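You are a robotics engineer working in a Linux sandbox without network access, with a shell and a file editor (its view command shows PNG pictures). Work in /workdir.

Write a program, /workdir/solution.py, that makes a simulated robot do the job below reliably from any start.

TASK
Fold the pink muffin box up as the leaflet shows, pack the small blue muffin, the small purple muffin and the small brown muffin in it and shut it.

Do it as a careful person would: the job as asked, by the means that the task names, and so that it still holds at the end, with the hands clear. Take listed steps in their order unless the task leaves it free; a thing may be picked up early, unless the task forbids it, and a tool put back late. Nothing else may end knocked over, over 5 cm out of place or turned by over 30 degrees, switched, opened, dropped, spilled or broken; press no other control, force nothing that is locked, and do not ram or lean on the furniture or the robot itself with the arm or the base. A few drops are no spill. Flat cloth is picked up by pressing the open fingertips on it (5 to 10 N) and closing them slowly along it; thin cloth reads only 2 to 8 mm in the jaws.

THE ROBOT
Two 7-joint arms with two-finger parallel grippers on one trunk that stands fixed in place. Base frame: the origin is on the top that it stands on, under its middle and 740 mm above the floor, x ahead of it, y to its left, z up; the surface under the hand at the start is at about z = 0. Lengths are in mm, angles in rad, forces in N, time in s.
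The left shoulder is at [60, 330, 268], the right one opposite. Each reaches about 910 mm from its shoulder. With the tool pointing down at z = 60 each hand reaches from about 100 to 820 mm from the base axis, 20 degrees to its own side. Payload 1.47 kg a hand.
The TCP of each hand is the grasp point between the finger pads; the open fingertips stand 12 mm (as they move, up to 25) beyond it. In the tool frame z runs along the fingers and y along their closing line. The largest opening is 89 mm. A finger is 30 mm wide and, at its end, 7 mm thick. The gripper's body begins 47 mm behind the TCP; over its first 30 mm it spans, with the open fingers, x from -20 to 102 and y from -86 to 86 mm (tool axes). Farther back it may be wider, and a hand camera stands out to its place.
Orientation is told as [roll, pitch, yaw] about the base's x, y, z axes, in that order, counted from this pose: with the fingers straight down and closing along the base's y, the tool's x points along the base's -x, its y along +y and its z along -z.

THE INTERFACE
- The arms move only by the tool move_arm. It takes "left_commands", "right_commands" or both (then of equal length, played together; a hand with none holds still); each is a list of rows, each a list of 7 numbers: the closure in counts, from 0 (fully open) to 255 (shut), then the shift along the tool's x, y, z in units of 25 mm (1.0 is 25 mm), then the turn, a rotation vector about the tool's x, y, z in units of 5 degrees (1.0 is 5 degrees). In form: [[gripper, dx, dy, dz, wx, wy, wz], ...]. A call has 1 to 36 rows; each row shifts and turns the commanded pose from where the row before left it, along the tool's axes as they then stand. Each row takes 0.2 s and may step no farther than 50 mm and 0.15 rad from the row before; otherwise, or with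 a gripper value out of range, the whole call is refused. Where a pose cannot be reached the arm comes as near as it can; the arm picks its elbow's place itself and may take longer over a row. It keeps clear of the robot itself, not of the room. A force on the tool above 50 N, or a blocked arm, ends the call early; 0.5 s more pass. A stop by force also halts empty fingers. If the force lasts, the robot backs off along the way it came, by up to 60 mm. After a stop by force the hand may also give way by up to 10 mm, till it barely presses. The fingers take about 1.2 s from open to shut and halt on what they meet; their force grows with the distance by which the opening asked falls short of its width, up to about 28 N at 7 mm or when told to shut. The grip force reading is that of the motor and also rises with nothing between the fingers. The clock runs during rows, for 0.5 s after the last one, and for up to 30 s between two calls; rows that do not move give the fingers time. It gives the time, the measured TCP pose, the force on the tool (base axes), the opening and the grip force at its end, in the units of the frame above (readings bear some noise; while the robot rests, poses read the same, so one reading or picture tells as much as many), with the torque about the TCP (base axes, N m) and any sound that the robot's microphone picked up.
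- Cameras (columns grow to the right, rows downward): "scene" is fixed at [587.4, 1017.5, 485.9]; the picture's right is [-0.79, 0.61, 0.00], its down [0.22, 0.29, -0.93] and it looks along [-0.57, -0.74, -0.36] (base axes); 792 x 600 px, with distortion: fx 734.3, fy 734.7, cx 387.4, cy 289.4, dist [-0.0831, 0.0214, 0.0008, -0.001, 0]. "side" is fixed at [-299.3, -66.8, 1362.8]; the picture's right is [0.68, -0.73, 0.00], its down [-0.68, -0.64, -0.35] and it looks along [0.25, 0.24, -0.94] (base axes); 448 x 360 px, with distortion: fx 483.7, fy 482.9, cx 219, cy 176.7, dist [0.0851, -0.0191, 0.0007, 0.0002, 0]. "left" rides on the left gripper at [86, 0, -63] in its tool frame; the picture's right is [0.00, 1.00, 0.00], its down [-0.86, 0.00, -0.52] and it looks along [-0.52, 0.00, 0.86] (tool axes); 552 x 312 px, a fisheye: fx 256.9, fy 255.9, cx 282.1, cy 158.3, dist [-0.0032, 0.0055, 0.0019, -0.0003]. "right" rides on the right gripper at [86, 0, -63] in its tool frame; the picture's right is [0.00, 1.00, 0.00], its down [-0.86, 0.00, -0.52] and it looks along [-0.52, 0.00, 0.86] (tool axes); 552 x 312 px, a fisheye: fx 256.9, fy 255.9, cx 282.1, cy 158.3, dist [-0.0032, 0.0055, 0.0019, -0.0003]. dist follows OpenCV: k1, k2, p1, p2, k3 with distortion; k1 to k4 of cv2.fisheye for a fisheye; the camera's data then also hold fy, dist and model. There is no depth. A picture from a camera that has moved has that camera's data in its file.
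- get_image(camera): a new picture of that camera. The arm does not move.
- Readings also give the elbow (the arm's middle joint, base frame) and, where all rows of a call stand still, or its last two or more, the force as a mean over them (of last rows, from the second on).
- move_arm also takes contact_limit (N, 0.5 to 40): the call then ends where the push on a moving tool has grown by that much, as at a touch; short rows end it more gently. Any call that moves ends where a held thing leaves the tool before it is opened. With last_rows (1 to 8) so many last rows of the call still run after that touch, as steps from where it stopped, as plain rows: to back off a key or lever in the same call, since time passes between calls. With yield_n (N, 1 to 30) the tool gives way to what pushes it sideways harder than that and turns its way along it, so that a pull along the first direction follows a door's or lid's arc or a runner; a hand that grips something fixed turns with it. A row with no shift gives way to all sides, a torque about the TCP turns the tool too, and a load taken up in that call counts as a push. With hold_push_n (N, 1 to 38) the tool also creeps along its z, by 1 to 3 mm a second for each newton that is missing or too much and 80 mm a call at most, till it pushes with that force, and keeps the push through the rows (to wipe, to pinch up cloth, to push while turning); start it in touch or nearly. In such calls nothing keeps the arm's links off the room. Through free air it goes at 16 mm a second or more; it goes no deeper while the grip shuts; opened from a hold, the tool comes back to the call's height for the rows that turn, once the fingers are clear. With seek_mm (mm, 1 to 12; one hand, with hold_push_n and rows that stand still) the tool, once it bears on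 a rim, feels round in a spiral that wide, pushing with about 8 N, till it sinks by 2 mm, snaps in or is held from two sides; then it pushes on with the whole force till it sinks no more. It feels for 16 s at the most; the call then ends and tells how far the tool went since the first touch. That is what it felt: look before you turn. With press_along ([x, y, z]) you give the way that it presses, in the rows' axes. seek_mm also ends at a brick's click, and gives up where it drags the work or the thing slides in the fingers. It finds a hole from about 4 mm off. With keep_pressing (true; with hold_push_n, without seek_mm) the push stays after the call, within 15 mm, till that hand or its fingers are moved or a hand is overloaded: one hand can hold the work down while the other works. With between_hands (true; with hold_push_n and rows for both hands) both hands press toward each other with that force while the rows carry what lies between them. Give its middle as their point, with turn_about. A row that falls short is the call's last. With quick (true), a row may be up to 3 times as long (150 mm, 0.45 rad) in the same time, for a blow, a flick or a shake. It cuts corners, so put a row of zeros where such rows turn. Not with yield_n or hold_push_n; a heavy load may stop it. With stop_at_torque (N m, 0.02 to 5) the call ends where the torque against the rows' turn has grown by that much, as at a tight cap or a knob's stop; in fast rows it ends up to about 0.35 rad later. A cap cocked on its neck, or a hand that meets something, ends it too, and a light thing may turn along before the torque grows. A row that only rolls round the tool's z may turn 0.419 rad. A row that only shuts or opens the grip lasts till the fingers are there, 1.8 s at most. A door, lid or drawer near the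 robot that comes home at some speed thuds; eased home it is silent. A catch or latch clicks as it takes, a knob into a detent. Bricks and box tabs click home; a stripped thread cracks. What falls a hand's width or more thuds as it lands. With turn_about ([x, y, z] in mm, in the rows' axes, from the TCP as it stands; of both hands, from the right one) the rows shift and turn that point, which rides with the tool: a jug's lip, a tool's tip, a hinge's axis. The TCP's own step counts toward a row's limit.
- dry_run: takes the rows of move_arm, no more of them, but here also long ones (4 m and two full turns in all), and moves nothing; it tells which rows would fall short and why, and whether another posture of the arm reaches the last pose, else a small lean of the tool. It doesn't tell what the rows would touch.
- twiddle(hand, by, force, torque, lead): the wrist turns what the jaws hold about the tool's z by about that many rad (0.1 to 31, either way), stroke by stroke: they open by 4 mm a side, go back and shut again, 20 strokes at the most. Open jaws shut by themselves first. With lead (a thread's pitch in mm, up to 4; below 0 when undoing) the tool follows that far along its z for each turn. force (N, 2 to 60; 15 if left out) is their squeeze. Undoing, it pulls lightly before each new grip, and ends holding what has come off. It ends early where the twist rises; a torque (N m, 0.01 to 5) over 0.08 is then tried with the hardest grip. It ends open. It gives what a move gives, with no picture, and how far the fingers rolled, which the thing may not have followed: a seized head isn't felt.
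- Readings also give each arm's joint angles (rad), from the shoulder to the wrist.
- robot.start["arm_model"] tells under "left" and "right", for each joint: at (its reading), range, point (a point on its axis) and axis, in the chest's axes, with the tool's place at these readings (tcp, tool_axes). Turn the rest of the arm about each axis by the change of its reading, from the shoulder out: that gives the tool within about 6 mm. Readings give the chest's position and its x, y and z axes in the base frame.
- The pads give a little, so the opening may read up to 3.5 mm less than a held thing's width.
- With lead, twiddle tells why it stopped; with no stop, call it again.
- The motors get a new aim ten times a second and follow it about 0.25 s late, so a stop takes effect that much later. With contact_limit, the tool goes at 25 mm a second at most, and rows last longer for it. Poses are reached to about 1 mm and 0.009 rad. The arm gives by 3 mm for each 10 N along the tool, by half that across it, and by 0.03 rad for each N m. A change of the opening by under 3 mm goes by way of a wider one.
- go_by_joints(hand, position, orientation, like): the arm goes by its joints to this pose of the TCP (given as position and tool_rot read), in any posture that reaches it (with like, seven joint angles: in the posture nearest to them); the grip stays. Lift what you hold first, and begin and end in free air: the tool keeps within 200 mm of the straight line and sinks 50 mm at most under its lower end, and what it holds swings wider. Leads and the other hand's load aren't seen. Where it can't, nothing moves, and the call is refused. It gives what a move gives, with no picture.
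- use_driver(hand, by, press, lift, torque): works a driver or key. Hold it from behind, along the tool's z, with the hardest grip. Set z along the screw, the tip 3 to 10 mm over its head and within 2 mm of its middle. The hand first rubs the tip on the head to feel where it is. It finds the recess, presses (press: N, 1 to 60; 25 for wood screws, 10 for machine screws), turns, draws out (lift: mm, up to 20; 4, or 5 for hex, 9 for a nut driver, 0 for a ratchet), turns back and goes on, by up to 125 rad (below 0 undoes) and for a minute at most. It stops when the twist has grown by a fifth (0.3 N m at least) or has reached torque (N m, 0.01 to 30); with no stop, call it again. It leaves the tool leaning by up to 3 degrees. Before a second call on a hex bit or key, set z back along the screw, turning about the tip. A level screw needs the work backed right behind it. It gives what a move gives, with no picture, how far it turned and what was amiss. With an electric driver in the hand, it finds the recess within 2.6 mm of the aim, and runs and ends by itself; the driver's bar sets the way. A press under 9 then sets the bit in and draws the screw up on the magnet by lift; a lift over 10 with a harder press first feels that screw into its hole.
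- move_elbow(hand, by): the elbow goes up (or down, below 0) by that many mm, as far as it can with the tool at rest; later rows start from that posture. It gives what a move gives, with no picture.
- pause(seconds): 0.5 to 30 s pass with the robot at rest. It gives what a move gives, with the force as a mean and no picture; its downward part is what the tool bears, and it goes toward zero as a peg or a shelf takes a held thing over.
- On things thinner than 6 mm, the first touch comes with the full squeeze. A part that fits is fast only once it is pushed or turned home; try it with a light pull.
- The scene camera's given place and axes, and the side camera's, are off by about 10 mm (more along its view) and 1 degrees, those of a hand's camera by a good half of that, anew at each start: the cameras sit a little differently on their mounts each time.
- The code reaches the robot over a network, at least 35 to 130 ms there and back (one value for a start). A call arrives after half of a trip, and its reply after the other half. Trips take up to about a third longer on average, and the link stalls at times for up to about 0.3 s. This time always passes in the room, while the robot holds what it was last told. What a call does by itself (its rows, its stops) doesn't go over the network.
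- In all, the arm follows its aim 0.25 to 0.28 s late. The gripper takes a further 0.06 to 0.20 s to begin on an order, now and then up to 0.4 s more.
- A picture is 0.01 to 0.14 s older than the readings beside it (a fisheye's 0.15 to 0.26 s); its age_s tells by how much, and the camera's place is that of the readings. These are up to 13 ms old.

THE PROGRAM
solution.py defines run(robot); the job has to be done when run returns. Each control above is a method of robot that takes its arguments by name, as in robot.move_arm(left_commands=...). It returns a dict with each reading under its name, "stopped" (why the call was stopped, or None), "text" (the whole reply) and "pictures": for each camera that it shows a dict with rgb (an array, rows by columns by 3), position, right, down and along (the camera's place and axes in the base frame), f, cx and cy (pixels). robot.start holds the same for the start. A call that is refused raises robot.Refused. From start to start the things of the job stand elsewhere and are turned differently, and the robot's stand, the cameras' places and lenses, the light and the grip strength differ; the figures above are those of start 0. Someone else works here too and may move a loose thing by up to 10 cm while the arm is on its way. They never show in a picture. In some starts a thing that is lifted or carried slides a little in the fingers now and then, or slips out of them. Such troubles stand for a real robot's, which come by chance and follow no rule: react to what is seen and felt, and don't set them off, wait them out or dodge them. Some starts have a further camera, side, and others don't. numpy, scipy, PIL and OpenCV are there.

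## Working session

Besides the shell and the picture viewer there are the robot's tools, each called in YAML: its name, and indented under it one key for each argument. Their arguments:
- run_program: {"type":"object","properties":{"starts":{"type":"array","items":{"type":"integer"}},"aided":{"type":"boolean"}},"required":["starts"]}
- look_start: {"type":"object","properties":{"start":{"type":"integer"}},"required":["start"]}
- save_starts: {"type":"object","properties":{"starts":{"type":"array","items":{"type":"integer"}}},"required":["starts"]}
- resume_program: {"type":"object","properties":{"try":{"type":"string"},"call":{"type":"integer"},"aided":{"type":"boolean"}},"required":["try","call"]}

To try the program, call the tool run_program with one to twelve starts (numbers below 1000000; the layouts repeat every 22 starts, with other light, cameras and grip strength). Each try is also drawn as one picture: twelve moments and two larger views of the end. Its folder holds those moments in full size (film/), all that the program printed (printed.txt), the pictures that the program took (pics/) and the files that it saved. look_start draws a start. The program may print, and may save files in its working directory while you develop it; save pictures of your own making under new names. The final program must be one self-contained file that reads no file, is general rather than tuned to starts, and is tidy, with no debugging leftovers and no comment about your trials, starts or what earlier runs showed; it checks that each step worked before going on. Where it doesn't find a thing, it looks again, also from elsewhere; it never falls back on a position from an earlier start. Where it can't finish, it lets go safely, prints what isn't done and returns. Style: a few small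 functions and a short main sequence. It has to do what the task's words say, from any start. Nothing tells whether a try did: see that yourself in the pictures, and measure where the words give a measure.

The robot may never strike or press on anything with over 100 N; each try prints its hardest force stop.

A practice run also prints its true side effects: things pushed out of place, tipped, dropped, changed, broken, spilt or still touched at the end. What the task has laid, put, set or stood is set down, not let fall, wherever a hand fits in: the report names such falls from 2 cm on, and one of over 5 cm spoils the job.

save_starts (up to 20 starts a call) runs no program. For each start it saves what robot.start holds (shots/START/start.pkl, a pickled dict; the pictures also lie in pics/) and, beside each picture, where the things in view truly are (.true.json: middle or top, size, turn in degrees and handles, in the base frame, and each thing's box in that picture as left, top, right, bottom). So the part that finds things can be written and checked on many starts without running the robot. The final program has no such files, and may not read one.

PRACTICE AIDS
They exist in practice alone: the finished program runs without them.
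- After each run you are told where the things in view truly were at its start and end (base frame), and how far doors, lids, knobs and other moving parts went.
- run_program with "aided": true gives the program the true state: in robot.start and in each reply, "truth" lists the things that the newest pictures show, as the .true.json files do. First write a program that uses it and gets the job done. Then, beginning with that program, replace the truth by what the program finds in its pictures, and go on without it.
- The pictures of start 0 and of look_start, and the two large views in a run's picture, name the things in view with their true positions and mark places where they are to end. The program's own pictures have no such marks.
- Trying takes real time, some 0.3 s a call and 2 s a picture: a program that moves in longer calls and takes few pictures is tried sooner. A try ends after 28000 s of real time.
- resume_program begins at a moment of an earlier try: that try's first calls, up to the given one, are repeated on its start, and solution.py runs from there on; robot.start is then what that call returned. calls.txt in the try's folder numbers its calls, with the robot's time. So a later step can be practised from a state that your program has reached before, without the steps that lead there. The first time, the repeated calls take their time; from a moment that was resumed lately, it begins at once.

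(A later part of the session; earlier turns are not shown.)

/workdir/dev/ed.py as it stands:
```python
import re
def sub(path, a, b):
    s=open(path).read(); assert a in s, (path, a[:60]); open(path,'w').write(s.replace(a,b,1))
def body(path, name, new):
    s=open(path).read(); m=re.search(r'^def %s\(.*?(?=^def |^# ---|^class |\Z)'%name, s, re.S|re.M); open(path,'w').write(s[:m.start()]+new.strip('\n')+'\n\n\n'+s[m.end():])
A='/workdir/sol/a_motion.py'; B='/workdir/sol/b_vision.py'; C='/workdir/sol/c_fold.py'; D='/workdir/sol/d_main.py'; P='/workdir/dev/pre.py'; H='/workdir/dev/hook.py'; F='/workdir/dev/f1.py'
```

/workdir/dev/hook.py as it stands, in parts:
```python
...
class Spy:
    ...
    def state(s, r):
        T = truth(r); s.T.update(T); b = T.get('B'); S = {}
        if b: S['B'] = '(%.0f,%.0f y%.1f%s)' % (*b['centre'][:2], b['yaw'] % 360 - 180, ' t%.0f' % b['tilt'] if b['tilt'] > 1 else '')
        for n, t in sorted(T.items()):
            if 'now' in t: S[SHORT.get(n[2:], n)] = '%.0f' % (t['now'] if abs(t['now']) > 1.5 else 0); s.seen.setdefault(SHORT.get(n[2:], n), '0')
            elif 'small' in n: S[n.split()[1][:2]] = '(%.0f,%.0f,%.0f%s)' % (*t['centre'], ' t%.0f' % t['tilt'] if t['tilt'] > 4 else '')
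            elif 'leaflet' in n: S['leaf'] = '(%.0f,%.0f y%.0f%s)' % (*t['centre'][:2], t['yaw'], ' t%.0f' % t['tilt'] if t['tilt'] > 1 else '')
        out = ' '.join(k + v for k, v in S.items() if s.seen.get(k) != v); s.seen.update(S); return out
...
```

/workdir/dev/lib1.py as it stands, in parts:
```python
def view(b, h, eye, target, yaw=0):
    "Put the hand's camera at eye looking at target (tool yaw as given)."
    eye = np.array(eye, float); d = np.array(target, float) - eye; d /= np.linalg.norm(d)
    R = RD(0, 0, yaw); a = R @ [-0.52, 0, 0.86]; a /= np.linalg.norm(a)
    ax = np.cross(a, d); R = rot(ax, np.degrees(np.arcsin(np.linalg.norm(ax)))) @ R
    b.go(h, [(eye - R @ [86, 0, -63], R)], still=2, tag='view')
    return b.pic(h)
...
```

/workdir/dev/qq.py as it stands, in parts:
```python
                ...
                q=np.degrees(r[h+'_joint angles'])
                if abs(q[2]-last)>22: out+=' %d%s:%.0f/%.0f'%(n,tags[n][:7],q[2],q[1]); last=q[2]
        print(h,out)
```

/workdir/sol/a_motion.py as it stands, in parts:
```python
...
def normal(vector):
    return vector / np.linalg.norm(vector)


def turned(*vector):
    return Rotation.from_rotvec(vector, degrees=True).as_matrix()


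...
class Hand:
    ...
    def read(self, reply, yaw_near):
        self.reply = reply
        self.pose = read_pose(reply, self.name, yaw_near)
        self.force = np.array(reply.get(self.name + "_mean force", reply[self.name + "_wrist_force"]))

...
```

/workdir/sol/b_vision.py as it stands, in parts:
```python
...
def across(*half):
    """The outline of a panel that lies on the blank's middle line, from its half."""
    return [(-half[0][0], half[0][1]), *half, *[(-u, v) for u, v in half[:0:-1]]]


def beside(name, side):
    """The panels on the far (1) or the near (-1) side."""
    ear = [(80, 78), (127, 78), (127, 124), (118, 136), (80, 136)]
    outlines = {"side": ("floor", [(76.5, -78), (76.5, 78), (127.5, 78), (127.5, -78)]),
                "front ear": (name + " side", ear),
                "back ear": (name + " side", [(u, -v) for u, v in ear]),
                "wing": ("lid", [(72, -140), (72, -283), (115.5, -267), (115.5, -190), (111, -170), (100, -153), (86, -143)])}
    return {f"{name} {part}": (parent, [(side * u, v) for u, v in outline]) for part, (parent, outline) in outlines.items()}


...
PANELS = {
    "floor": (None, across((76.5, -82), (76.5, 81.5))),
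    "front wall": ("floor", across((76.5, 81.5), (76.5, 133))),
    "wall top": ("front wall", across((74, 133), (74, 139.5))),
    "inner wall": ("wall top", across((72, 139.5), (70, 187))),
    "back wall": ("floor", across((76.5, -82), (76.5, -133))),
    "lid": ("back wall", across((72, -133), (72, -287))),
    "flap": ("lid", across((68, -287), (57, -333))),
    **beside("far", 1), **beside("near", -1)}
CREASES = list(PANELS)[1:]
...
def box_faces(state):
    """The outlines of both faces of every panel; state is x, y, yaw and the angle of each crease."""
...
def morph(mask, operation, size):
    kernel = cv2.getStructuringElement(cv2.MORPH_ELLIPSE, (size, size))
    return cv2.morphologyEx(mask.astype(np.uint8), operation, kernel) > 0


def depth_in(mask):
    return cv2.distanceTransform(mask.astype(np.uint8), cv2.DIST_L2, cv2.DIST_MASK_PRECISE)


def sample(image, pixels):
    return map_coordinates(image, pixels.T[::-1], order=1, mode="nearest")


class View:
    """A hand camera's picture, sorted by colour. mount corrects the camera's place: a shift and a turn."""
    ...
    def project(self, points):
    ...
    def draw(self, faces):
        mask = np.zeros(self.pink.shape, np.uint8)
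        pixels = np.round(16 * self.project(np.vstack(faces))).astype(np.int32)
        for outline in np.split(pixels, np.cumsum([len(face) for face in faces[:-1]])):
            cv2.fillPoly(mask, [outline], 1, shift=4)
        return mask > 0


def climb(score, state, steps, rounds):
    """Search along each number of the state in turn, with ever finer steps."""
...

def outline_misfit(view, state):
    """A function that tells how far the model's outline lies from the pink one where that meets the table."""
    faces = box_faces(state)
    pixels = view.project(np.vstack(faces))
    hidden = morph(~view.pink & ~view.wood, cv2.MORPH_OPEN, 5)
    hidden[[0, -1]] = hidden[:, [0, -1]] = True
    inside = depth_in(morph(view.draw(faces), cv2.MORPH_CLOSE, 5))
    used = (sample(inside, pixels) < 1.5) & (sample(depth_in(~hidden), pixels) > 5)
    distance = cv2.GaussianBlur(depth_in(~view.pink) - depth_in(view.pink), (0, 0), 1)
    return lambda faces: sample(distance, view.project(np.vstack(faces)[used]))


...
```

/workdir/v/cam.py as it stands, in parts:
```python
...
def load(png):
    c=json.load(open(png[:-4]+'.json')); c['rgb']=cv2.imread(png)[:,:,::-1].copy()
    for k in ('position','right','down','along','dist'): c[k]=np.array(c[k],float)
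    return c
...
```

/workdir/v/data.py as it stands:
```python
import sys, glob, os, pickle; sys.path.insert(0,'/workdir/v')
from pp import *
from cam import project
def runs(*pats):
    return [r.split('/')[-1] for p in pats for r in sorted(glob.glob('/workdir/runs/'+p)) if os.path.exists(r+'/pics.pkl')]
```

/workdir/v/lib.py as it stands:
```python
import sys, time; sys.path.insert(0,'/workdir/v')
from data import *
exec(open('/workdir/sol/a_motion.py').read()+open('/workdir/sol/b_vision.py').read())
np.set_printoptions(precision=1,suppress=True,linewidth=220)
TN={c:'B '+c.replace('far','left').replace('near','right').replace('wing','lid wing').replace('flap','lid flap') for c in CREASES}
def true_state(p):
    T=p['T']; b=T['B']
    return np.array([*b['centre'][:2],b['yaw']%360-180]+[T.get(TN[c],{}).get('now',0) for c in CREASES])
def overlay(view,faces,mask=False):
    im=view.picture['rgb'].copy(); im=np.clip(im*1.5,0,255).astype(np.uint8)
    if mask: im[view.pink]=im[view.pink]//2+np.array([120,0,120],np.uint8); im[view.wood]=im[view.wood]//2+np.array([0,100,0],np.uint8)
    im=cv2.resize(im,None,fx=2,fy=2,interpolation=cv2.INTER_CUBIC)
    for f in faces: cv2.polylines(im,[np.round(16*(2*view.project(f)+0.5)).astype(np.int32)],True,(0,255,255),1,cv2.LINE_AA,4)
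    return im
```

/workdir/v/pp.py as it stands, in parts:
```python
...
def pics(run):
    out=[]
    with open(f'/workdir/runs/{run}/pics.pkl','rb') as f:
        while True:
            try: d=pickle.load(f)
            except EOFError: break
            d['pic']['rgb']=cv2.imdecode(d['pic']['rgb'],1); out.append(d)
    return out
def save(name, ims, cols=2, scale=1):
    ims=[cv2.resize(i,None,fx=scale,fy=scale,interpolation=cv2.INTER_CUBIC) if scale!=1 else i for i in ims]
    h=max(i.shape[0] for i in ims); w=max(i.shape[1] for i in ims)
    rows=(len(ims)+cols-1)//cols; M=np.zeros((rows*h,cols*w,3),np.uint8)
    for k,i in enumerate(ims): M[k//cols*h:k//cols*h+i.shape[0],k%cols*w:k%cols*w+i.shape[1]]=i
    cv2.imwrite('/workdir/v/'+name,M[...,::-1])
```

View /workdir/v/a.png

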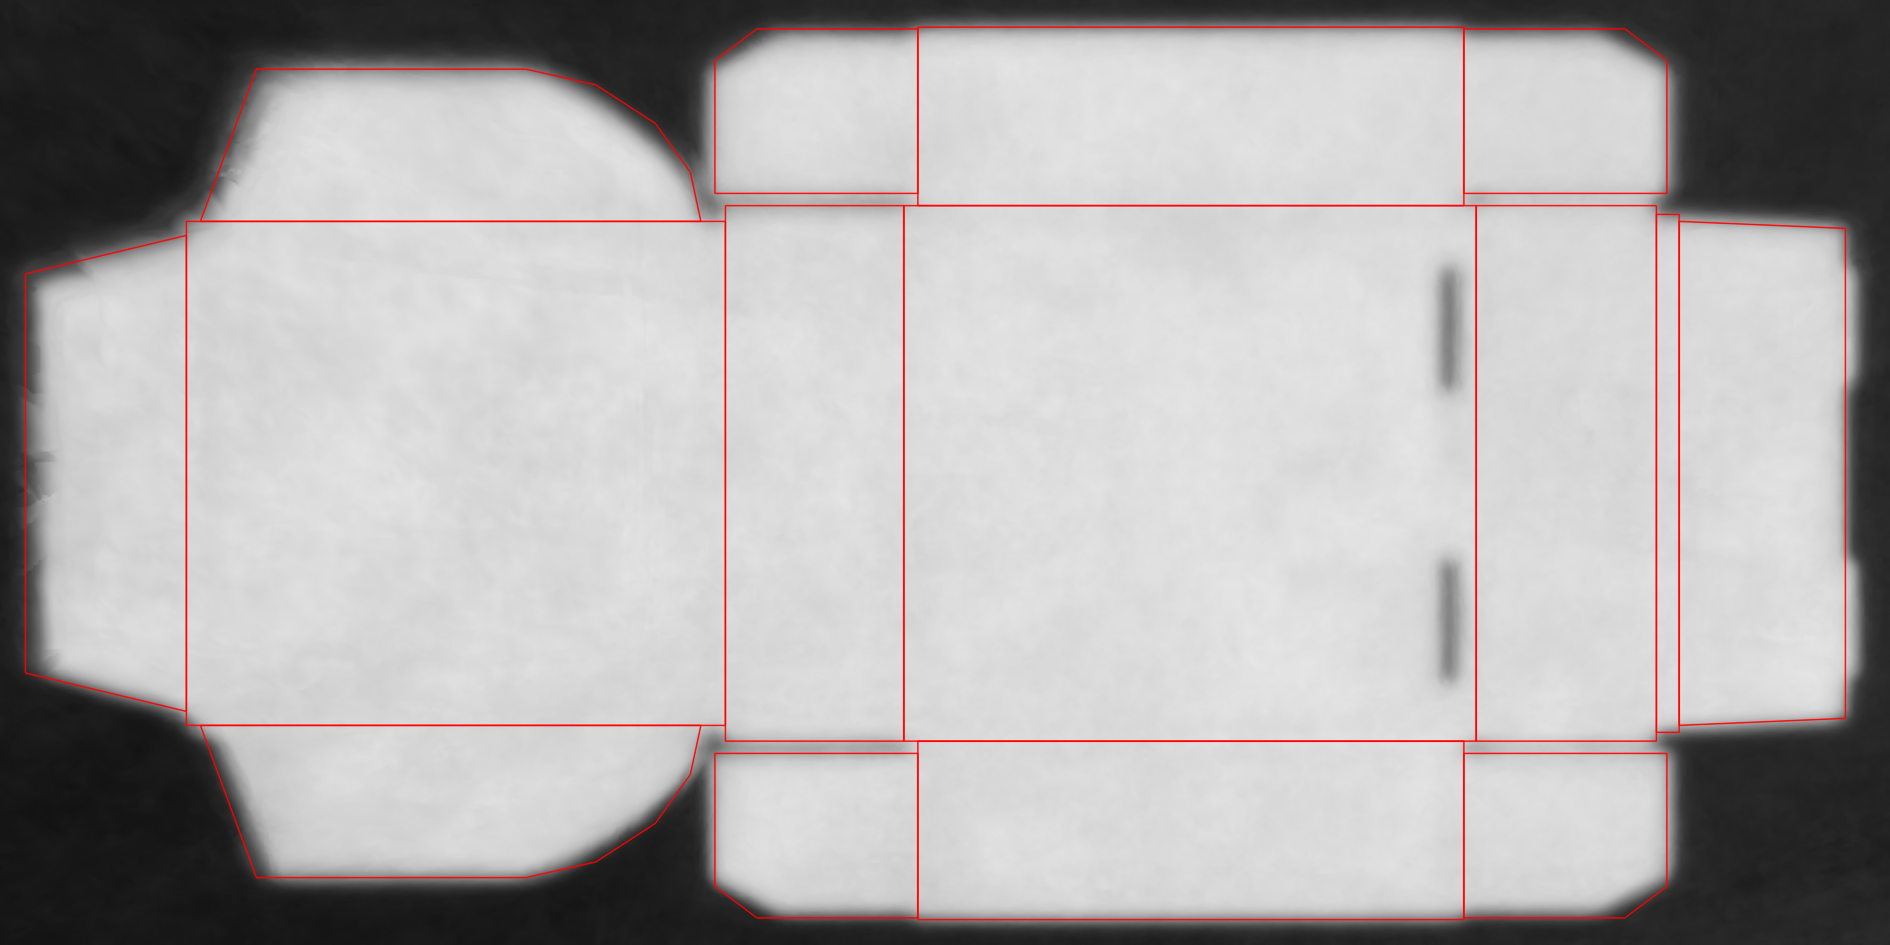

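```bash
cd /workdir; cat > /tmp/a.py <<'E'
exec(open('/workdir/v/lib.py').read())
import collections
D=collections.defaultdict(list)
for r in runs('048*','049*','05*'):
    for p in pics(r):
        if p['tag'] not in('drag','flat','first'): continue
        T=p['read'].get('x',p['T']); b=np.array(T['B']['centre'][:2])
        if not all(n in T for n in TN.values()): continue
        d=np.array(T['B inner wall']['centre'][:2])-T['B lid flap']['centre'][:2]; v=normal(d); u=np.array([v[1],-v[0]])
        if abs(np.linalg.norm(d)-473)>4: continue
        for c,n in TN.items():
            D[c].append([(np.array(T[n][k][:2])-b)@a for k in('pivot','centre') for a in(u,v)])
for c,x in D.items(): x=np.array(x); m=np.array([np.mean(k[abs(k-np.median(k))<2]) for k in x.T]); print(c,len(x),m, 2*m[2:]-m[:2])
E
python3 /tmp/a.py
```

```text
front wall 34 [ -0.1  81.7  -0.1 107.2] [ -0.1 132.7]
wall top 34 [ -0.1 132.5  -0.1 136.3] [ -0.1 140. ]
inner wall 34 [ -0.1 139.4  -0.  164.7] [  0.  189.9]
back wall 34 [  -0.1  -81.6   -0.2 -107.3] [  -0.2 -133.1]
lid 34 [  -0.1 -132.6   -0.1 -209.3] [  -0.  -285.9]
flap 34 [  -0.  -285.6   -0.  -306.7] [  -0.  -327.7]
far side 34 [ 76.4  -0.  102.1  -0.1] [127.8  -0.1]
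far front ear 34 [102.6  78.2 101.9 107.5] [101.2 136.7]
far back ear 34 [ 102.6  -78.2  101.9 -106.8] [ 101.2 -135.5]
far wing 34 [  72.  -209.3   91.6 -212.4] [ 111.2 -215.5]
near side 34 [ -76.6   -0.1 -102.2   -0. ] [-127.8    0.1]
near front ear 34 [-102.9   78.1 -102.   107.5] [-101.1  136.8]
near back ear 34 [-102.9  -78.2 -102.1 -106.8] [-101.4 -135.4]
near wing 34 [ -72.1 -209.2  -91.7 -212.6] [-111.3 -215.9]
```

```bash
cd /workdir; cat > /tmp/e.py <<'E'
import sys; sys.path.insert(0,'/workdir/dev')
from ed import *
sub(B,'ear = [(80, 78), (127, 78), (127, 124), (118, 136), (80, 136)]','ear = [(78, 78), (127, 78), (127, 120), (117, 137), (78, 137)]')
sub(B,'[(72, -140), (72, -283), (115.5, -267), (115.5, -190), (111, -170), (100, -153), (86, -143)]','[(72, -139), (72, -280), (115.5, -264), (115.5, -192), (110, -172), (94, -150)]')
sub(B,'across((76.5, -82), (76.5, 81.5))','across((76.5, -81.5), (76.5, 81.5))')
sub(B,'across((76.5, 81.5), (76.5, 133))','across((76.5, 81.5), (76.5, 132.5))')
sub(B,'across((74, 133), (74, 139.5))','across((74, 132.5), (74, 139.5))')
sub(B,'across((72, 139.5), (70, 187))','across((73, 139.5), (70, 189))')
sub(B,'across((76.5, -82), (76.5, -133))','across((76.5, -81.5), (76.5, -132.5))')
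sub(B,'across((72, -133), (72, -287))','across((72, -132.5), (72, -285.5))')
sub(B,'across((68, -287), (57, -333))','across((68, -285.5), (56, -329))')
s=open(B).read(); s=s[:s.index('def outline_misfit')]
s+='''def outline_misfit(view, faces):
    """A function that tells how far the model's outline lies from the pink one, where that meets the table."""
    pixels = view.project(np.vstack(faces))
    hidden = morph(~view.pink & ~view.wood, cv2.MORPH_OPEN, 5)
    hidden[[0, -1]] = hidden[:, [0, -1]] = True
    inside = depth_in(morph(view.draw(faces), cv2.MORPH_CLOSE, 5))
    used = (sample(inside, pixels) < 1.5) & (sample(depth_in(~hidden), pixels) > 5)
    distance = cv2.GaussianBlur(depth_in(~view.pink) - depth_in(view.pink), (0, 0), 1)
    return lambda moved: sample(distance, view.project(np.vstack(moved)[used]))


def refine(views, model, numbers, expected, spread):
    """Fit the outline that model(numbers) gives to the pictures. Returns the numbers and the misses in pixels."""
    def misses_at(numbers):
        faces = model(numbers)
        return np.concatenate([misfit(faces) for misfit in misfits])

    for scale in (6, 4, 3, 2, 1.5, 1.5, 1, 1):
        misfits = [outline_misfit(view, model(numbers)) for view in views]
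        misses = misses_at(numbers)
        slopes = np.array([(misses_at(numbers + nudge) - misses) / 0.1 for nudge in 0.1 * np.eye(len(numbers))])
        weighted = slopes * 0.3 / (1 + (misses / scale) ** 2)
        pull = weighted @ misses + (numbers - expected) / spread ** 2
        numbers = numbers - np.linalg.solve(weighted @ slopes.T + np.diag(1 / spread ** 2), pull)
    return numbers, misses_at(numbers)


def calibrate(views, state):
    """Correct the camera's mount, which the views share, from pictures of the flat blank."""
    def model(numbers):
        views[0].mount[:] = numbers[3:]
        return box_faces(np.r_[numbers[:3], state[3:]])

    start = np.r_[state[:3], np.zeros(6)]
    return refine(views, model, start, start, np.array([50, 50, 20, 4, 4, 6, 0.6, 0.6, 0.6]))
'''
open(B,'w').write(s)
E
python3 /tmp/e.py
cat > v/cal.py <<'E'
exec(open('/workdir/v/lib.py').read())
acc=[];M={}
for r in runs('048*','049*','05*'):
    P=[p for p in pics(r) if p['tag'] in('cal','flat')][:3]
    if len(P)<3: continue
    mount=np.zeros(6); V=[View(p['pic'],mount) for p in P]; s0=true_state(P[0]); t=time.time()
    s,mis=calibrate(V,np.r_[s0[:3]+[3,-3,1],np.zeros(14)])
    print(r,(s[:3]-s0[:3]),mount[:3],mount[3:].round(2).tolist(),len(mis),'%.2f %.2f'%(np.median(mis),np.median(abs(mis))),'%.1fs'%(time.time()-t)); M[r]=mount.copy()
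    if r[:3]!='050': continue
    X,Y=np.meshgrid(np.arange(-340,200,0.5),np.arange(-135,135,0.5)); G=np.stack([Y,X,0*X+3],-1).reshape(-1,3)@turned(0,0,s[2]).T+[*s[:2],0]
    for v in V:
        uv=v.project(G); m=sample(v.magenta,uv); ok=(sample((v.pink|v.wood).astype(float),uv)>0.5)&(uv[:,0]>0)&(uv[:,0]<551)&(uv[:,1]>0)&(uv[:,1]<311)
        acc.append(np.where(ok,m,np.nan).astype(np.float32).reshape(X.shape))
pickle.dump(M,open('/workdir/v/mounts.pkl','wb')); print(np.mean(list(M.values()),0))
A=np.nanmedian(acc,0)
im=np.repeat(((np.nan_to_num(A)>0.09)*150+60).astype(np.uint8)[...,None],3,2); im=cv2.resize(im,None,fx=1.75,fy=1.75)
for n,(par,o) in PANELS.items(): cv2.polylines(im,[np.array([((v+340)*3.5*16+6,(u+135)*3.5*16+6) for u,v in o]).astype(np.int32)],True,(255,0,0),1,cv2.LINE_AA,4)
save('a.png',[im],1,0.7)
E
python3 v/cal.py 2>&1 | grep -v Warn
```

```text
048_start12 [ 0.6 -0.7 -0.4] [-5.1  0.8 10.8] [0.48, -0.03, -0.26] 948 -0.00 0.56 0.7s
048_start3 [-1.2  0.3  0. ] [ 1.6 -3.7  2.9] [-0.4, 0.32, 0.08] 901 -0.02 0.59 0.7s
048_start5 [ 0.  -1.5 -0.1] [-2.6 -0.6 11.6] [0.22, 0.05, 0.43] 919 0.00 0.57 0.8s
048_start9 [0.7 1.8 0.6] [-3.4  4.9 -4.6] [0.67, -1.12, 0.97] 919 -0.02 0.58 0.8s
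049_start0 [-1.5 -0.3  0.3] [-3.4 -2.2  2. ] [-0.36, -0.38, -0.16] 881 -0.01 0.62 0.9s
049_start1 [-0.7 -0.   0. ] [1.  3.4 5.2] [0.12, -0.38, 0.08] 917 -0.02 0.60 0.9s
049_start12 [ 1.1 -0.4 -0. ] [-6.2  1.2 10.8] [0.54, 0.21, -0.56] 914 0.02 0.67 0.8s
049_start3 [-1.3 -0.2 -0.4] [ 0.2 -2.6  3.6] [-0.3, 0.52, -0.04] 873 -0.03 0.60 0.8s
049_start5 [ 0.  -0.4  0.3] [-0.4 -0.4 11.7] [0.33, -0.3, 0.53] 902 -0.01 0.63 0.9s
049_start6 [0.3 0.1 0.5] [-1.8 -4.4 10.5] [0.61, -0.66, 0.26] 880 0.02 0.62 0.8s
049_start9 [ 0.   1.2 -0.1] [-4.4  4.5 -4.4] [0.57, -0.91, 0.5] 905 -0.03 0.59 0.7s
050_start0 [-1.6  0.4  0.1] [-3.  -2.   2.3] [-0.39, -0.44, -0.17] 857 -0.02 0.65 0.7s
050_start1 [-0.1 -0.  -0.1] [1.  3.2 5. ] [0.09, -0.34, -0.17] 894 -0.04 0.56 0.8s
050_start12 [ 1.1 -0.2  0.3] [-4.6  1.2 11.1] [0.55, -0.13, 0.04] 902 -0.01 0.57 0.8s
050_start16 [-0.1 -0.8  0. ] [ 6.  -1.4 -4.8] [0.5, 0.29, -0.07] 803 -0.08 0.57 1.0s
050_start2 [-0.3 -1.  -0.2] [  2.4  -0.6 -10. ] [-0.13, -0.45, 0.35] 866 -0.03 0.56 0.8s
050_start3 [-1.4 -0.  -0. ] [-0.6 -2.8  3.7] [-0.28, 0.61, 0.01] 851 -0.05 0.59 0.9s
050_start4 [-0.2  1.   0.2] [-8.9  1.1 -3.8] [0.39, -0.13, -0.05] 853 -0.06 0.59 1.0s
050_start5 [ 0.1 -0.8 -0.5] [-2.4 -1.2 11.4] [0.17, 0.07, 0.53] 913 -0.00 0.60 0.8s
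050_start6 [-0.1 -0.2 -0.1] [-2.2 -4.4 10.6] [0.62, -0.58, -0.08] 904 -0.06 0.63 0.8s
050_start7 [-0.2  1.3 -0.6] [-2.8 -1.8  7.5] [0.42, 0.43, -0.25] 903 -0.01 0.55 1.1s
050_start9 [0.2 1.7 0.6] [-3.4  4.3 -4.2] [0.51, -1.0, 0.51] 915 -0.04 0.61 0.9s
051_start0 [-1.5 -0.2  0.3] [-2.9 -2.5  2.2] [-0.44, -0.44, -0.16] 887 -0.04 0.66 0.6s
051_start1 [-1.2 -0.5 -0.1] [0.6 3.3 4.4] [0.07, -0.29, 0.01] 880 -0.01 0.59 0.7s
051_start12 [ 0.5 -0.1 -0.3] [-6.7  1.7 10.4] [0.77, 0.28, -0.69] 895 0.01 0.61 0.9s
051_start3 [-1.1  0.6 -0.7] [ 0.9 -3.6  3.2] [-0.38, 0.48, -0.15] 849 -0.06 0.63 0.8s
051_start5 [ 0.2 -1.1 -0.7] [-1.7 -0.3 11.7] [0.3, -0.12, 0.62] 916 0.01 0.60 0.9s
051_start6 [ 0.3 -0.3 -0.1] [-2.  -4.7  9.9] [0.61, -0.63, 0.09] 870 -0.03 0.58 0.9s
051_start7 [-0.5  1.  -0.1] [-3.5 -1.2  8. ] [0.4, 0.57, -0.26] 882 -0.00 0.57 0.9s
051_start9 [ 0.3  1.4 -0.3] [-4.2  4.3 -4.8] [0.59, -0.91, 0.33] 903 -0.05 0.57 0.9s
052_start0 [-1.3  0.3 -0.1] [-2.9 -1.4  2. ] [-0.24, -0.46, -0.25] 881 -0.08 0.60 0.9s
052_start1 [-1.   0.6  0.5] [2.3 2.4 5.2] [-0.01, -0.49, 0.01] 842 -0.02 0.53 0.9s
052_start12 [ 0.8  0.3 -0.4] [-5.8  1.3 10.6] [0.6, 0.08, -0.23] 896 -0.02 0.60 0.7s
052_start5 [ 0.4 -1.5 -0.1] [-3.6 -0.2 11.5] [0.27, 0.17, 0.72] 915 -0.00 0.62 0.7s
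052_start6 [ 0.  -0.9  0. ] [-2.6 -4.   9.7] [0.72, -0.55, 0.12] 877 -0.04 0.57 0.7s
052_start9 [0.7 1.1 0.3] [-2.9  4.9 -4.5] [0.58, -1.15, 0.56] 908 -0.05 0.58 0.6s
[-2.2 -0.1  4.7  0.2 -0.2  0.1]
```

View /workdir/v/a.png

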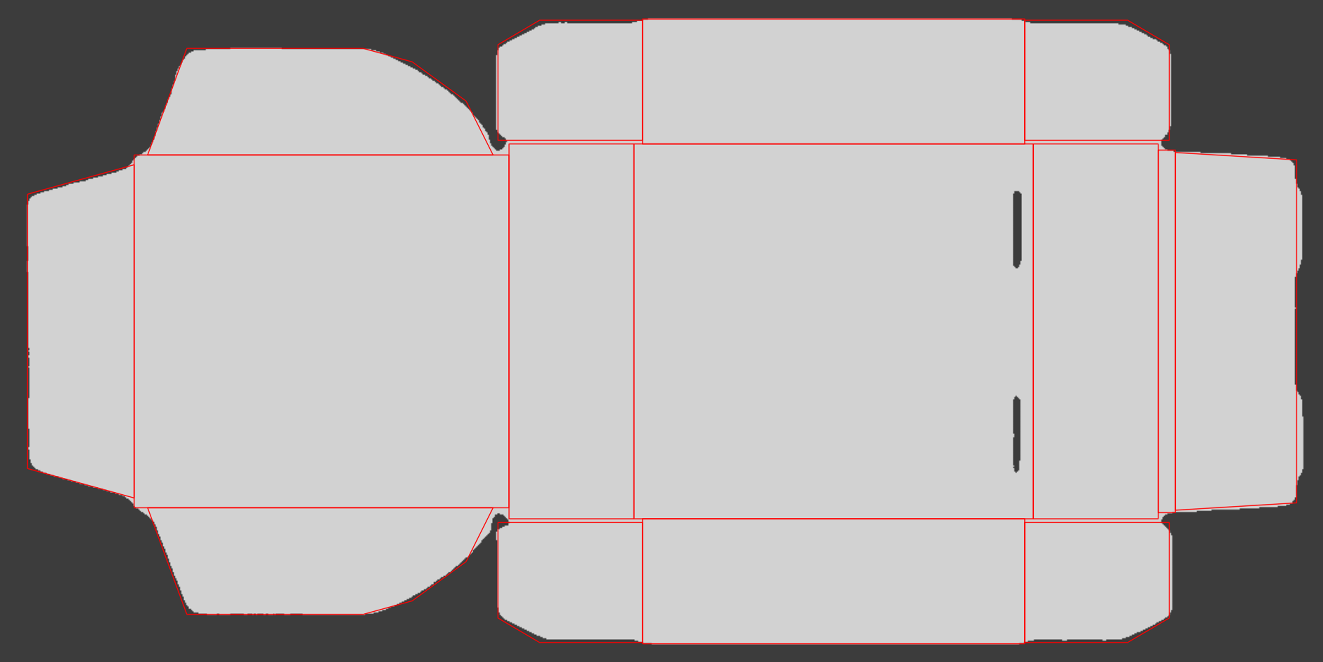

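```bash
cd /workdir; cat > /tmp/a.py <<'E'
exec(open('/workdir/v/lib.py').read())
import collections
D=collections.defaultdict(list)
for r in runs('051*','052*'):
    seen=collections.Counter()
    for p in pics(r):
        if p['camera']=='scene': continue
        seen[p['tag']]+=1
        if p['tag'] in ('leaflet','first','drag','cal','muffin','muffins'): continue
        if p['tag'] in ('shut','packed','pushed','leaflet2') and r[:3]=='051': continue
        D[p['tag']+(str(seen[p['tag']]) if p['tag']=='carried' else '')].append(true_state(p)[3:])
print(CREASES)
for k,x in D.items():
    print('%-10s'%k,' '.join('%3.0f/%-3.0f'%(np.percentile(c,10),np.percentile(c,90)) for c in np.array(x).T))
E
python3 /tmp/a.py
```

```text
['front wall', 'wall top', 'inner wall', 'back wall', 'lid', 'flap', 'far side', 'far front ear', 'far back ear', 'far wing', 'near side', 'near front ear', 'near back ear', 'near wing']
flat         0/0     0/0     0/0     0/0     0/0     0/0     0/0     0/0     0/0     0/0     0/0     0/0     0/0     0/0  
far side     0/0     0/0     0/0     0/0     0/0     0/0    85/88  -36/-34 -36/-34   0/0     0/0     0/0     0/0     0/0  
carried1     0/0     0/0     0/0    -0/-0    0/0     0/0    85/88  -36/-34 -36/-34   0/0     0/0     0/0     0/0     0/0  
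near side    0/0     0/0     0/-0    0/0     0/0     0/0    85/88  -36/-34 -36/-34   0/0    83/91  -41/-35 -41/-35   0/0  
ears         0/0    -0/-0    0/0    -0/-0    0/0     0/0    84/87   91/92   91/92    0/0    83/88   90/92   91/93    0/0  
front       89/89   88/89   90/91    0/0     0/0     0/0    89/89   90/90   90/92    0/0    89/89   90/90   91/93    0/0  
carried2    89/89   88/89   90/91    0/-0    0/0     0/0    90/90   90/90   90/92    0/0    89/89   90/90   91/93    0/0  
far wing    89/89   88/89   90/91   -0/0     0/0     0/0    90/90   90/90   90/93   88/92   89/89   90/90   91/92    0/0  
near wing   89/89   88/89   90/91    0/-0    0/0     0/0    90/90   90/90   90/92   88/92   89/89   90/90   91/93   88/92 
flap        89/89   88/89   91/91   -0/-0    0/0    61/86   90/90   90/90   90/92   88/92   89/89   90/90   90/93   88/92 
back wall   89/89   88/89   91/92   34/35   -0/1    62/87   90/90   90/90   90/92   88/92   89/89   90/90   90/93   88/92 
packed      89/89   88/89   90/91   34/35   -0/-0   62/76   90/90   90/90   90/91   89/92   89/90   90/90   91/92   88/92 
shut        89/89   87/89   90/92   88/88   93/95   85/86   90/90   90/90   90/90   88/92   90/90   90/90   90/91   88/92 
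pushed      89/89   87/89   91/92   88/88   93/95   85/87   90/90   90/90   89/90   89/92   90/90   90/90   90/90   88/92 
leaflet2    89/89   87/89   91/92   88/88   93/95   85/87   90/90   90/90   89/90   89/92   90/90   90/90   90/90   88/92 
```

```bash
cd /workdir; cat >> sol/b_vision.py <<'E'


def fit_box(views, guesses):
    """The state that best explains the pictures, starting from the best guess, and whether it explains them."""
    def search(guess):
        def score(state):
            faces = box_faces(state)
            covered = sum(worth[view.draw(faces)].sum() for view, worth in zip(views, worths))
            return covered - 3 * abs(state - guess)[3:].sum()

        state = climb(score, guess, np.r_[32, 32, 8, np.zeros(len(CREASES))], 4)
        state = climb(score, state, np.r_[8, 8, 2, np.full(len(CREASES), 40)], 3)
        return score(state), state

    worths = [view.pink.astype(np.int8) - view.wood for view in views]
    state = max(map(search, guesses), key=lambda found: found[0])[1]
    spread = np.r_[20, 20, 10, np.full(len(CREASES), 2)]
    state, misses = refine(views, box_faces, state, state, spread)
    return state, misses
E
cat > v/test.py <<'E'
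exec(open('/workdir/v/lib.py').read())
import collections
M=pickle.load(open('/workdir/v/mounts.pkl','rb'))
STEP={'flat':{},'far side':{'far side':87,'far front ear':-35,'far back ear':-35},'near side':{'near side':86,'near front ear':-37,'near back ear':-37},
'ears':{c:91 for c in CREASES if 'ear' in c.split()},'front':{'front wall':89,'wall top':89,'inner wall':91,'far side':90,'near side':90},'far wing':{'far wing':90},'near wing':{'near wing':90},'flap':{'flap':68},'back wall':{'back wall':35},'shut':{'back wall':88,'lid':93,'flap':86}}
EXP={}; a=dict.fromkeys(CREASES,0.)
for k,d in STEP.items(): a={**a,**d}; EXP[k]=np.array(list(a.values()),float)
order=list(STEP); rng=np.random.default_rng(0); R=collections.defaultdict(list); ims=[]
mode=sys.argv[2] if len(sys.argv)>2 else 'ok'
for r in runs(*sys.argv[1].split(',')):
    last='flat'
    for p in pics(r):
        tag=p['tag']
        if tag in ('carried','packed','pushed'): k=last
        elif tag in STEP: k=last=tag
        else: continue
        if p['camera']!='left' or r not in M: continue
        s0=true_state(p); v=View(p['pic'],M[r]); t=time.time(); i=order.index(k)
        if mode=='ok': gs=[k,order[max(i-1,0)]]
        else: gs=[k,order[min(i+1,len(order)-1)]]
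        off=rng.uniform(-1,1,3)*[70,70,12]
        s,mis=fit_box([v],[np.r_[s0[:3]+off,EXP[g]] for g in set(gs)])
        e=s-s0; bad={c:'%.0f/%.0f'%(a,b) for c,a,b in zip(CREASES,s[3:],s0[3:]) if abs(a-b)>7}
        q=np.mean(abs(mis)<2); R[tag].append(np.r_[e,q,len(mis),time.time()-t])
        if abs(e[:2]).max()>3 or abs(e[2])>1.5 or bad or q<0.75: print(r,tag,e[:3],'q%.2f n%d'%(q,len(mis)),bad); ims.append(overlay(v,box_faces(s),True))
for k,x in R.items():
    x=np.array(x); print('%-10s'%k,'mean',x[:,:3].mean(0),'sd',x[:,:3].std(0),'q %.2f n %d t %.1f'%(x[:,-3].min(),x[:,-2].min(),x[:,-1].mean()),'ang sd',x[:,3:-3].std(0).round().astype(int))
if ims: save('a.png',ims[:12],3,0.6)
E
python3 v/test.py '052*'
```

```text
052_start0 far side [-1.   0.2 -0.4] q0.89 n272 {'far wing': '8/0'}
052_start0 carried [-1.8  1.   0.2] q0.87 n302 {'far wing': '8/0'}
052_start0 far wing [-0.7 -0.8 -0.5] q1.00 n291 {'far wing': '80/90'}
052_start0 back wall [-1.4 -0.5  0.5] q0.93 n251 {'far side': '73/90'}
052_start1 flat [-0.6  1.3  0.6] q0.97 n319 {'far wing': '8/0'}
052_start1 near side [-1.7  2.6  1. ] q0.87 n326 {'far wing': '8/0'}
052_start1 ears [-1.1  1.1  0.4] q0.95 n276 {'far wing': '8/0'}
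052_start1 front [-2.3 -0.   1.1] q0.95 n234 {'far wing': '8/0', 'near back ear': '101/91'}
052_start1 shut [-1.5 -0.5  0.3] q0.99 n174 {'near side': '100/90'}
052_start12 far side [ 1.   0.4 -0.5] q0.89 n323 {'far wing': '8/0'}
052_start12 carried [ 0.2  1.5 -0.1] q0.95 n330 {'far wing': '9/0'}
052_start12 near side [1.6 0.7 0.4] q0.91 n358 {'far wing': '8/0'}
052_start12 ears [ 1.5 -0.   0.2] q0.93 n287 {'far wing': '8/0'}
052_start12 front [ 0.3 -0.2  0. ] q0.96 n262 {'flap': '-8/0', 'near wing': '-7/0'}
052_start12 carried [ 1.  1. -0.] q0.96 n238 {'far wing': '9/0'}
052_start12 pushed [-2.8  3.  89.8] q0.83 n169 {'front wall': '101/89', 'far front ear': '102/90', 'near side': '78/90', 'near front ear': '102/90', 'near wing': '51/89'}
052_start5 flat [ 0.7 -1.8 -0.1] q0.98 n346 {'far wing': '8/0'}
052_start5 far side [ 1.4  0.5 -0.1] q0.92 n329 {'far wing': '8/0'}
052_start5 near side [ 0.6  0.1 -0.2] q0.89 n355 {'far wing': '9/0'}
052_start5 ears [ 0.5 -0.8 -0.4] q0.97 n306 {'near front ear': '101/92'}
052_start5 front [ 0.7 -2.1 -0.6] q0.95 n266 {'flap': '-8/0', 'far wing': '-10/0', 'near back ear': '101/92', 'near wing': '-8/0'}
052_start5 carried [ 0.3 -1.4  0.1] q0.97 n257 {'far wing': '8/0'}
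052_start5 back wall [ 0.3 -4.  -0.6] q0.95 n241 {}
052_start5 packed [-0.3 -4.4 -0.7] q0.96 n254 {'far side': '75/90'}
052_start6 flat [ 0.8 -0.8  0.1] q0.96 n329 {'far back ear': '10/0', 'far wing': '9/0'}
052_start6 far side [ 0.1 -0.   0.3] q0.95 n327 {'far wing': '9/0'}
052_start6 carried [0.7 0.3 0.2] q0.95 n292 {'far wing': '8/0'}
052_start6 ears [ 1.2 -0.5  0.4] q0.97 n320 {'near front ear': '101/91'}
052_start9 flat [0.8 1.2 0.4] q0.97 n340 {'far wing': '8/0'}
052_start9 ears [1.  1.4 0.2] q0.94 n303 {'far wing': '8/0'}
052_start9 carried [0.5 1.7 0.2] q0.98 n300 {'far wing': '8/0'}
052_start9 back wall [ 1.4 -1.5  0.6] q0.92 n253 {'far side': '72/90', 'near back ear': '101/91'}
052_start9 pushed [-4.4  2.4 90.8] q0.83 n156 {'front wall': '100/89', 'near side': '78/90', 'near front ear': '102/90', 'near wing': '50/88'}
flat       mean [0.2 0.  0.1] sd [0.9 1.1 0.3] q 0.96 n 319 t 1.9 ang sd [0 0 0 0 0 0 2 1 3 4 0 0 0 0]
far side   mean [ 0.3  0.4 -0.2] sd [1.  0.6 0.3] q 0.89 n 272 t 3.9 ang sd [0 0 0 0 0 0 2 1 1 4 1 0 0 1]
carried    mean [0.  0.1 0.1] sd [1.  1.2 0.2] q 0.87 n 238 t 3.0 ang sd [0 1 1 0 0 0 1 1 0 4 1 1 1 0]
near side  mean [-0.   0.9  0.2] sd [1.2 0.8 0.5] q 0.87 n 326 t 2.7 ang sd [0 0 0 0 0 0 1 1 1 4 1 1 1 0]
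ears       mean [0.4 0.1 0. ] sd [1.  0.9 0.4] q 0.93 n 276 t 2.9 ang sd [1 0 0 0 0 0 1 1 0 4 1 4 1 0]
front      mean [ 0.2 -0.3  0.3] sd [1.7 0.8 0.5] q 0.95 n 234 t 3.1 ang sd [0 1 1 1 0 4 0 0 0 5 0 0 4 3]
far wing   mean [ 0.2  0.1 -0. ] sd [1.3 0.8 0.4] q 0.96 n 230 t 2.9 ang sd [0 1 1 0 0 0 0 0 0 4 0 0 1 2]
near wing  mean [-0.4  0.   0. ] sd [1.  0.7 0.4] q 0.97 n 238 t 2.5 ang sd [0 1 1 1 0 1 0 0 0 1 0 0 1 1]
flap       mean [-0.2 -0.3  0.1] sd [0.9 1.2 0.5] q 0.96 n 243 t 2.8 ang sd [1 1 1 1 0 3 0 0 0 1 0 0 1 2]
back wall  mean [ 0.3 -1.6  0.4] sd [1.  1.2 0.5] q 0.92 n 216 t 3.8 ang sd [1 1 1 1 1 1 8 0 0 1 0 0 4 2]
packed     mean [ 0.1 -1.2  0.2] sd [0.9 1.6 0.5] q 0.95 n 219 t 3.3 ang sd [1 1 1 1 0 1 6 0 0 1 0 0 1 2]
shut       mean [ 0.1 -0.8  0. ] sd [0.9 1.1 0.3] q 0.97 n 126 t 2.9 ang sd [0 1 1 0 0 1 0 0 0 1 2 0 1 2]
pushed     mean [-1.6  0.1 30.3] sd [ 1.7  1.9 42.4] q 0.83 n 131 t 3.6 ang sd [ 5  1  1  0  1  1  1  4  0  1  7  5  0 18]
```

```bash
cd /workdir; cat > /tmp/a.py <<'E'
exec(open('/workdir/v/lib.py').read())
M=pickle.load(open('/workdir/v/mounts.pkl','rb')); ims=[]
for r,tag in (('052_start5','back wall'),('052_start9','back wall'),('052_start5','front'),('052_start1','shut')):
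    p=[p for p in pics(r) if p['tag']==tag and p['camera']=='left'][0]; v=View(p['pic'],M[r]); s=true_state(p); print(s)
    im=overlay(v,[],False); m=cv2.resize(v.draw(box_faces(s)).astype(np.uint8),None,fx=2,fy=2,interpolation=0)
    cv2.drawContours(im,cv2.findContours(m,cv2.RETR_LIST,cv2.CHAIN_APPROX_NONE)[0],-1,(0,255,255),1)
    m=cv2.resize(v.pink.astype(np.uint8),None,fx=2,fy=2,interpolation=0)
    cv2.drawContours(im,cv2.findContours(m,cv2.RETR_LIST,cv2.CHAIN_APPROX_NONE)[0],-1,(255,255,0),1)
    ims.append(im[100:560,330:])
save('a.png',ims,2)
E
python3 /tmp/a.py
```

```text
[400.   -8.    2.   89.4  88.3  90.9  34.3  -0.1  61.8  89.6  89.6  90.8  87.7  89.1  89.6  91.6  88.2]
[331.  232.    0.   89.4  88.1  91.1  34.1   1.2  73.2  89.8  89.6  90.1  90.2  89.4  89.6  91.4  88.5]
[ 332.  -132.    -2.    89.4   88.9   90.3   -0.1    0.1    0.1   89.2   89.6   90.9    0.2   89.2   89.6   91.8    0.1]
[331.  234.    0.   89.4  89.3  89.9  87.6  93.3  86.4  89.5  89.6  89.7  91.3  90.   89.6  89.8  92.4]
```

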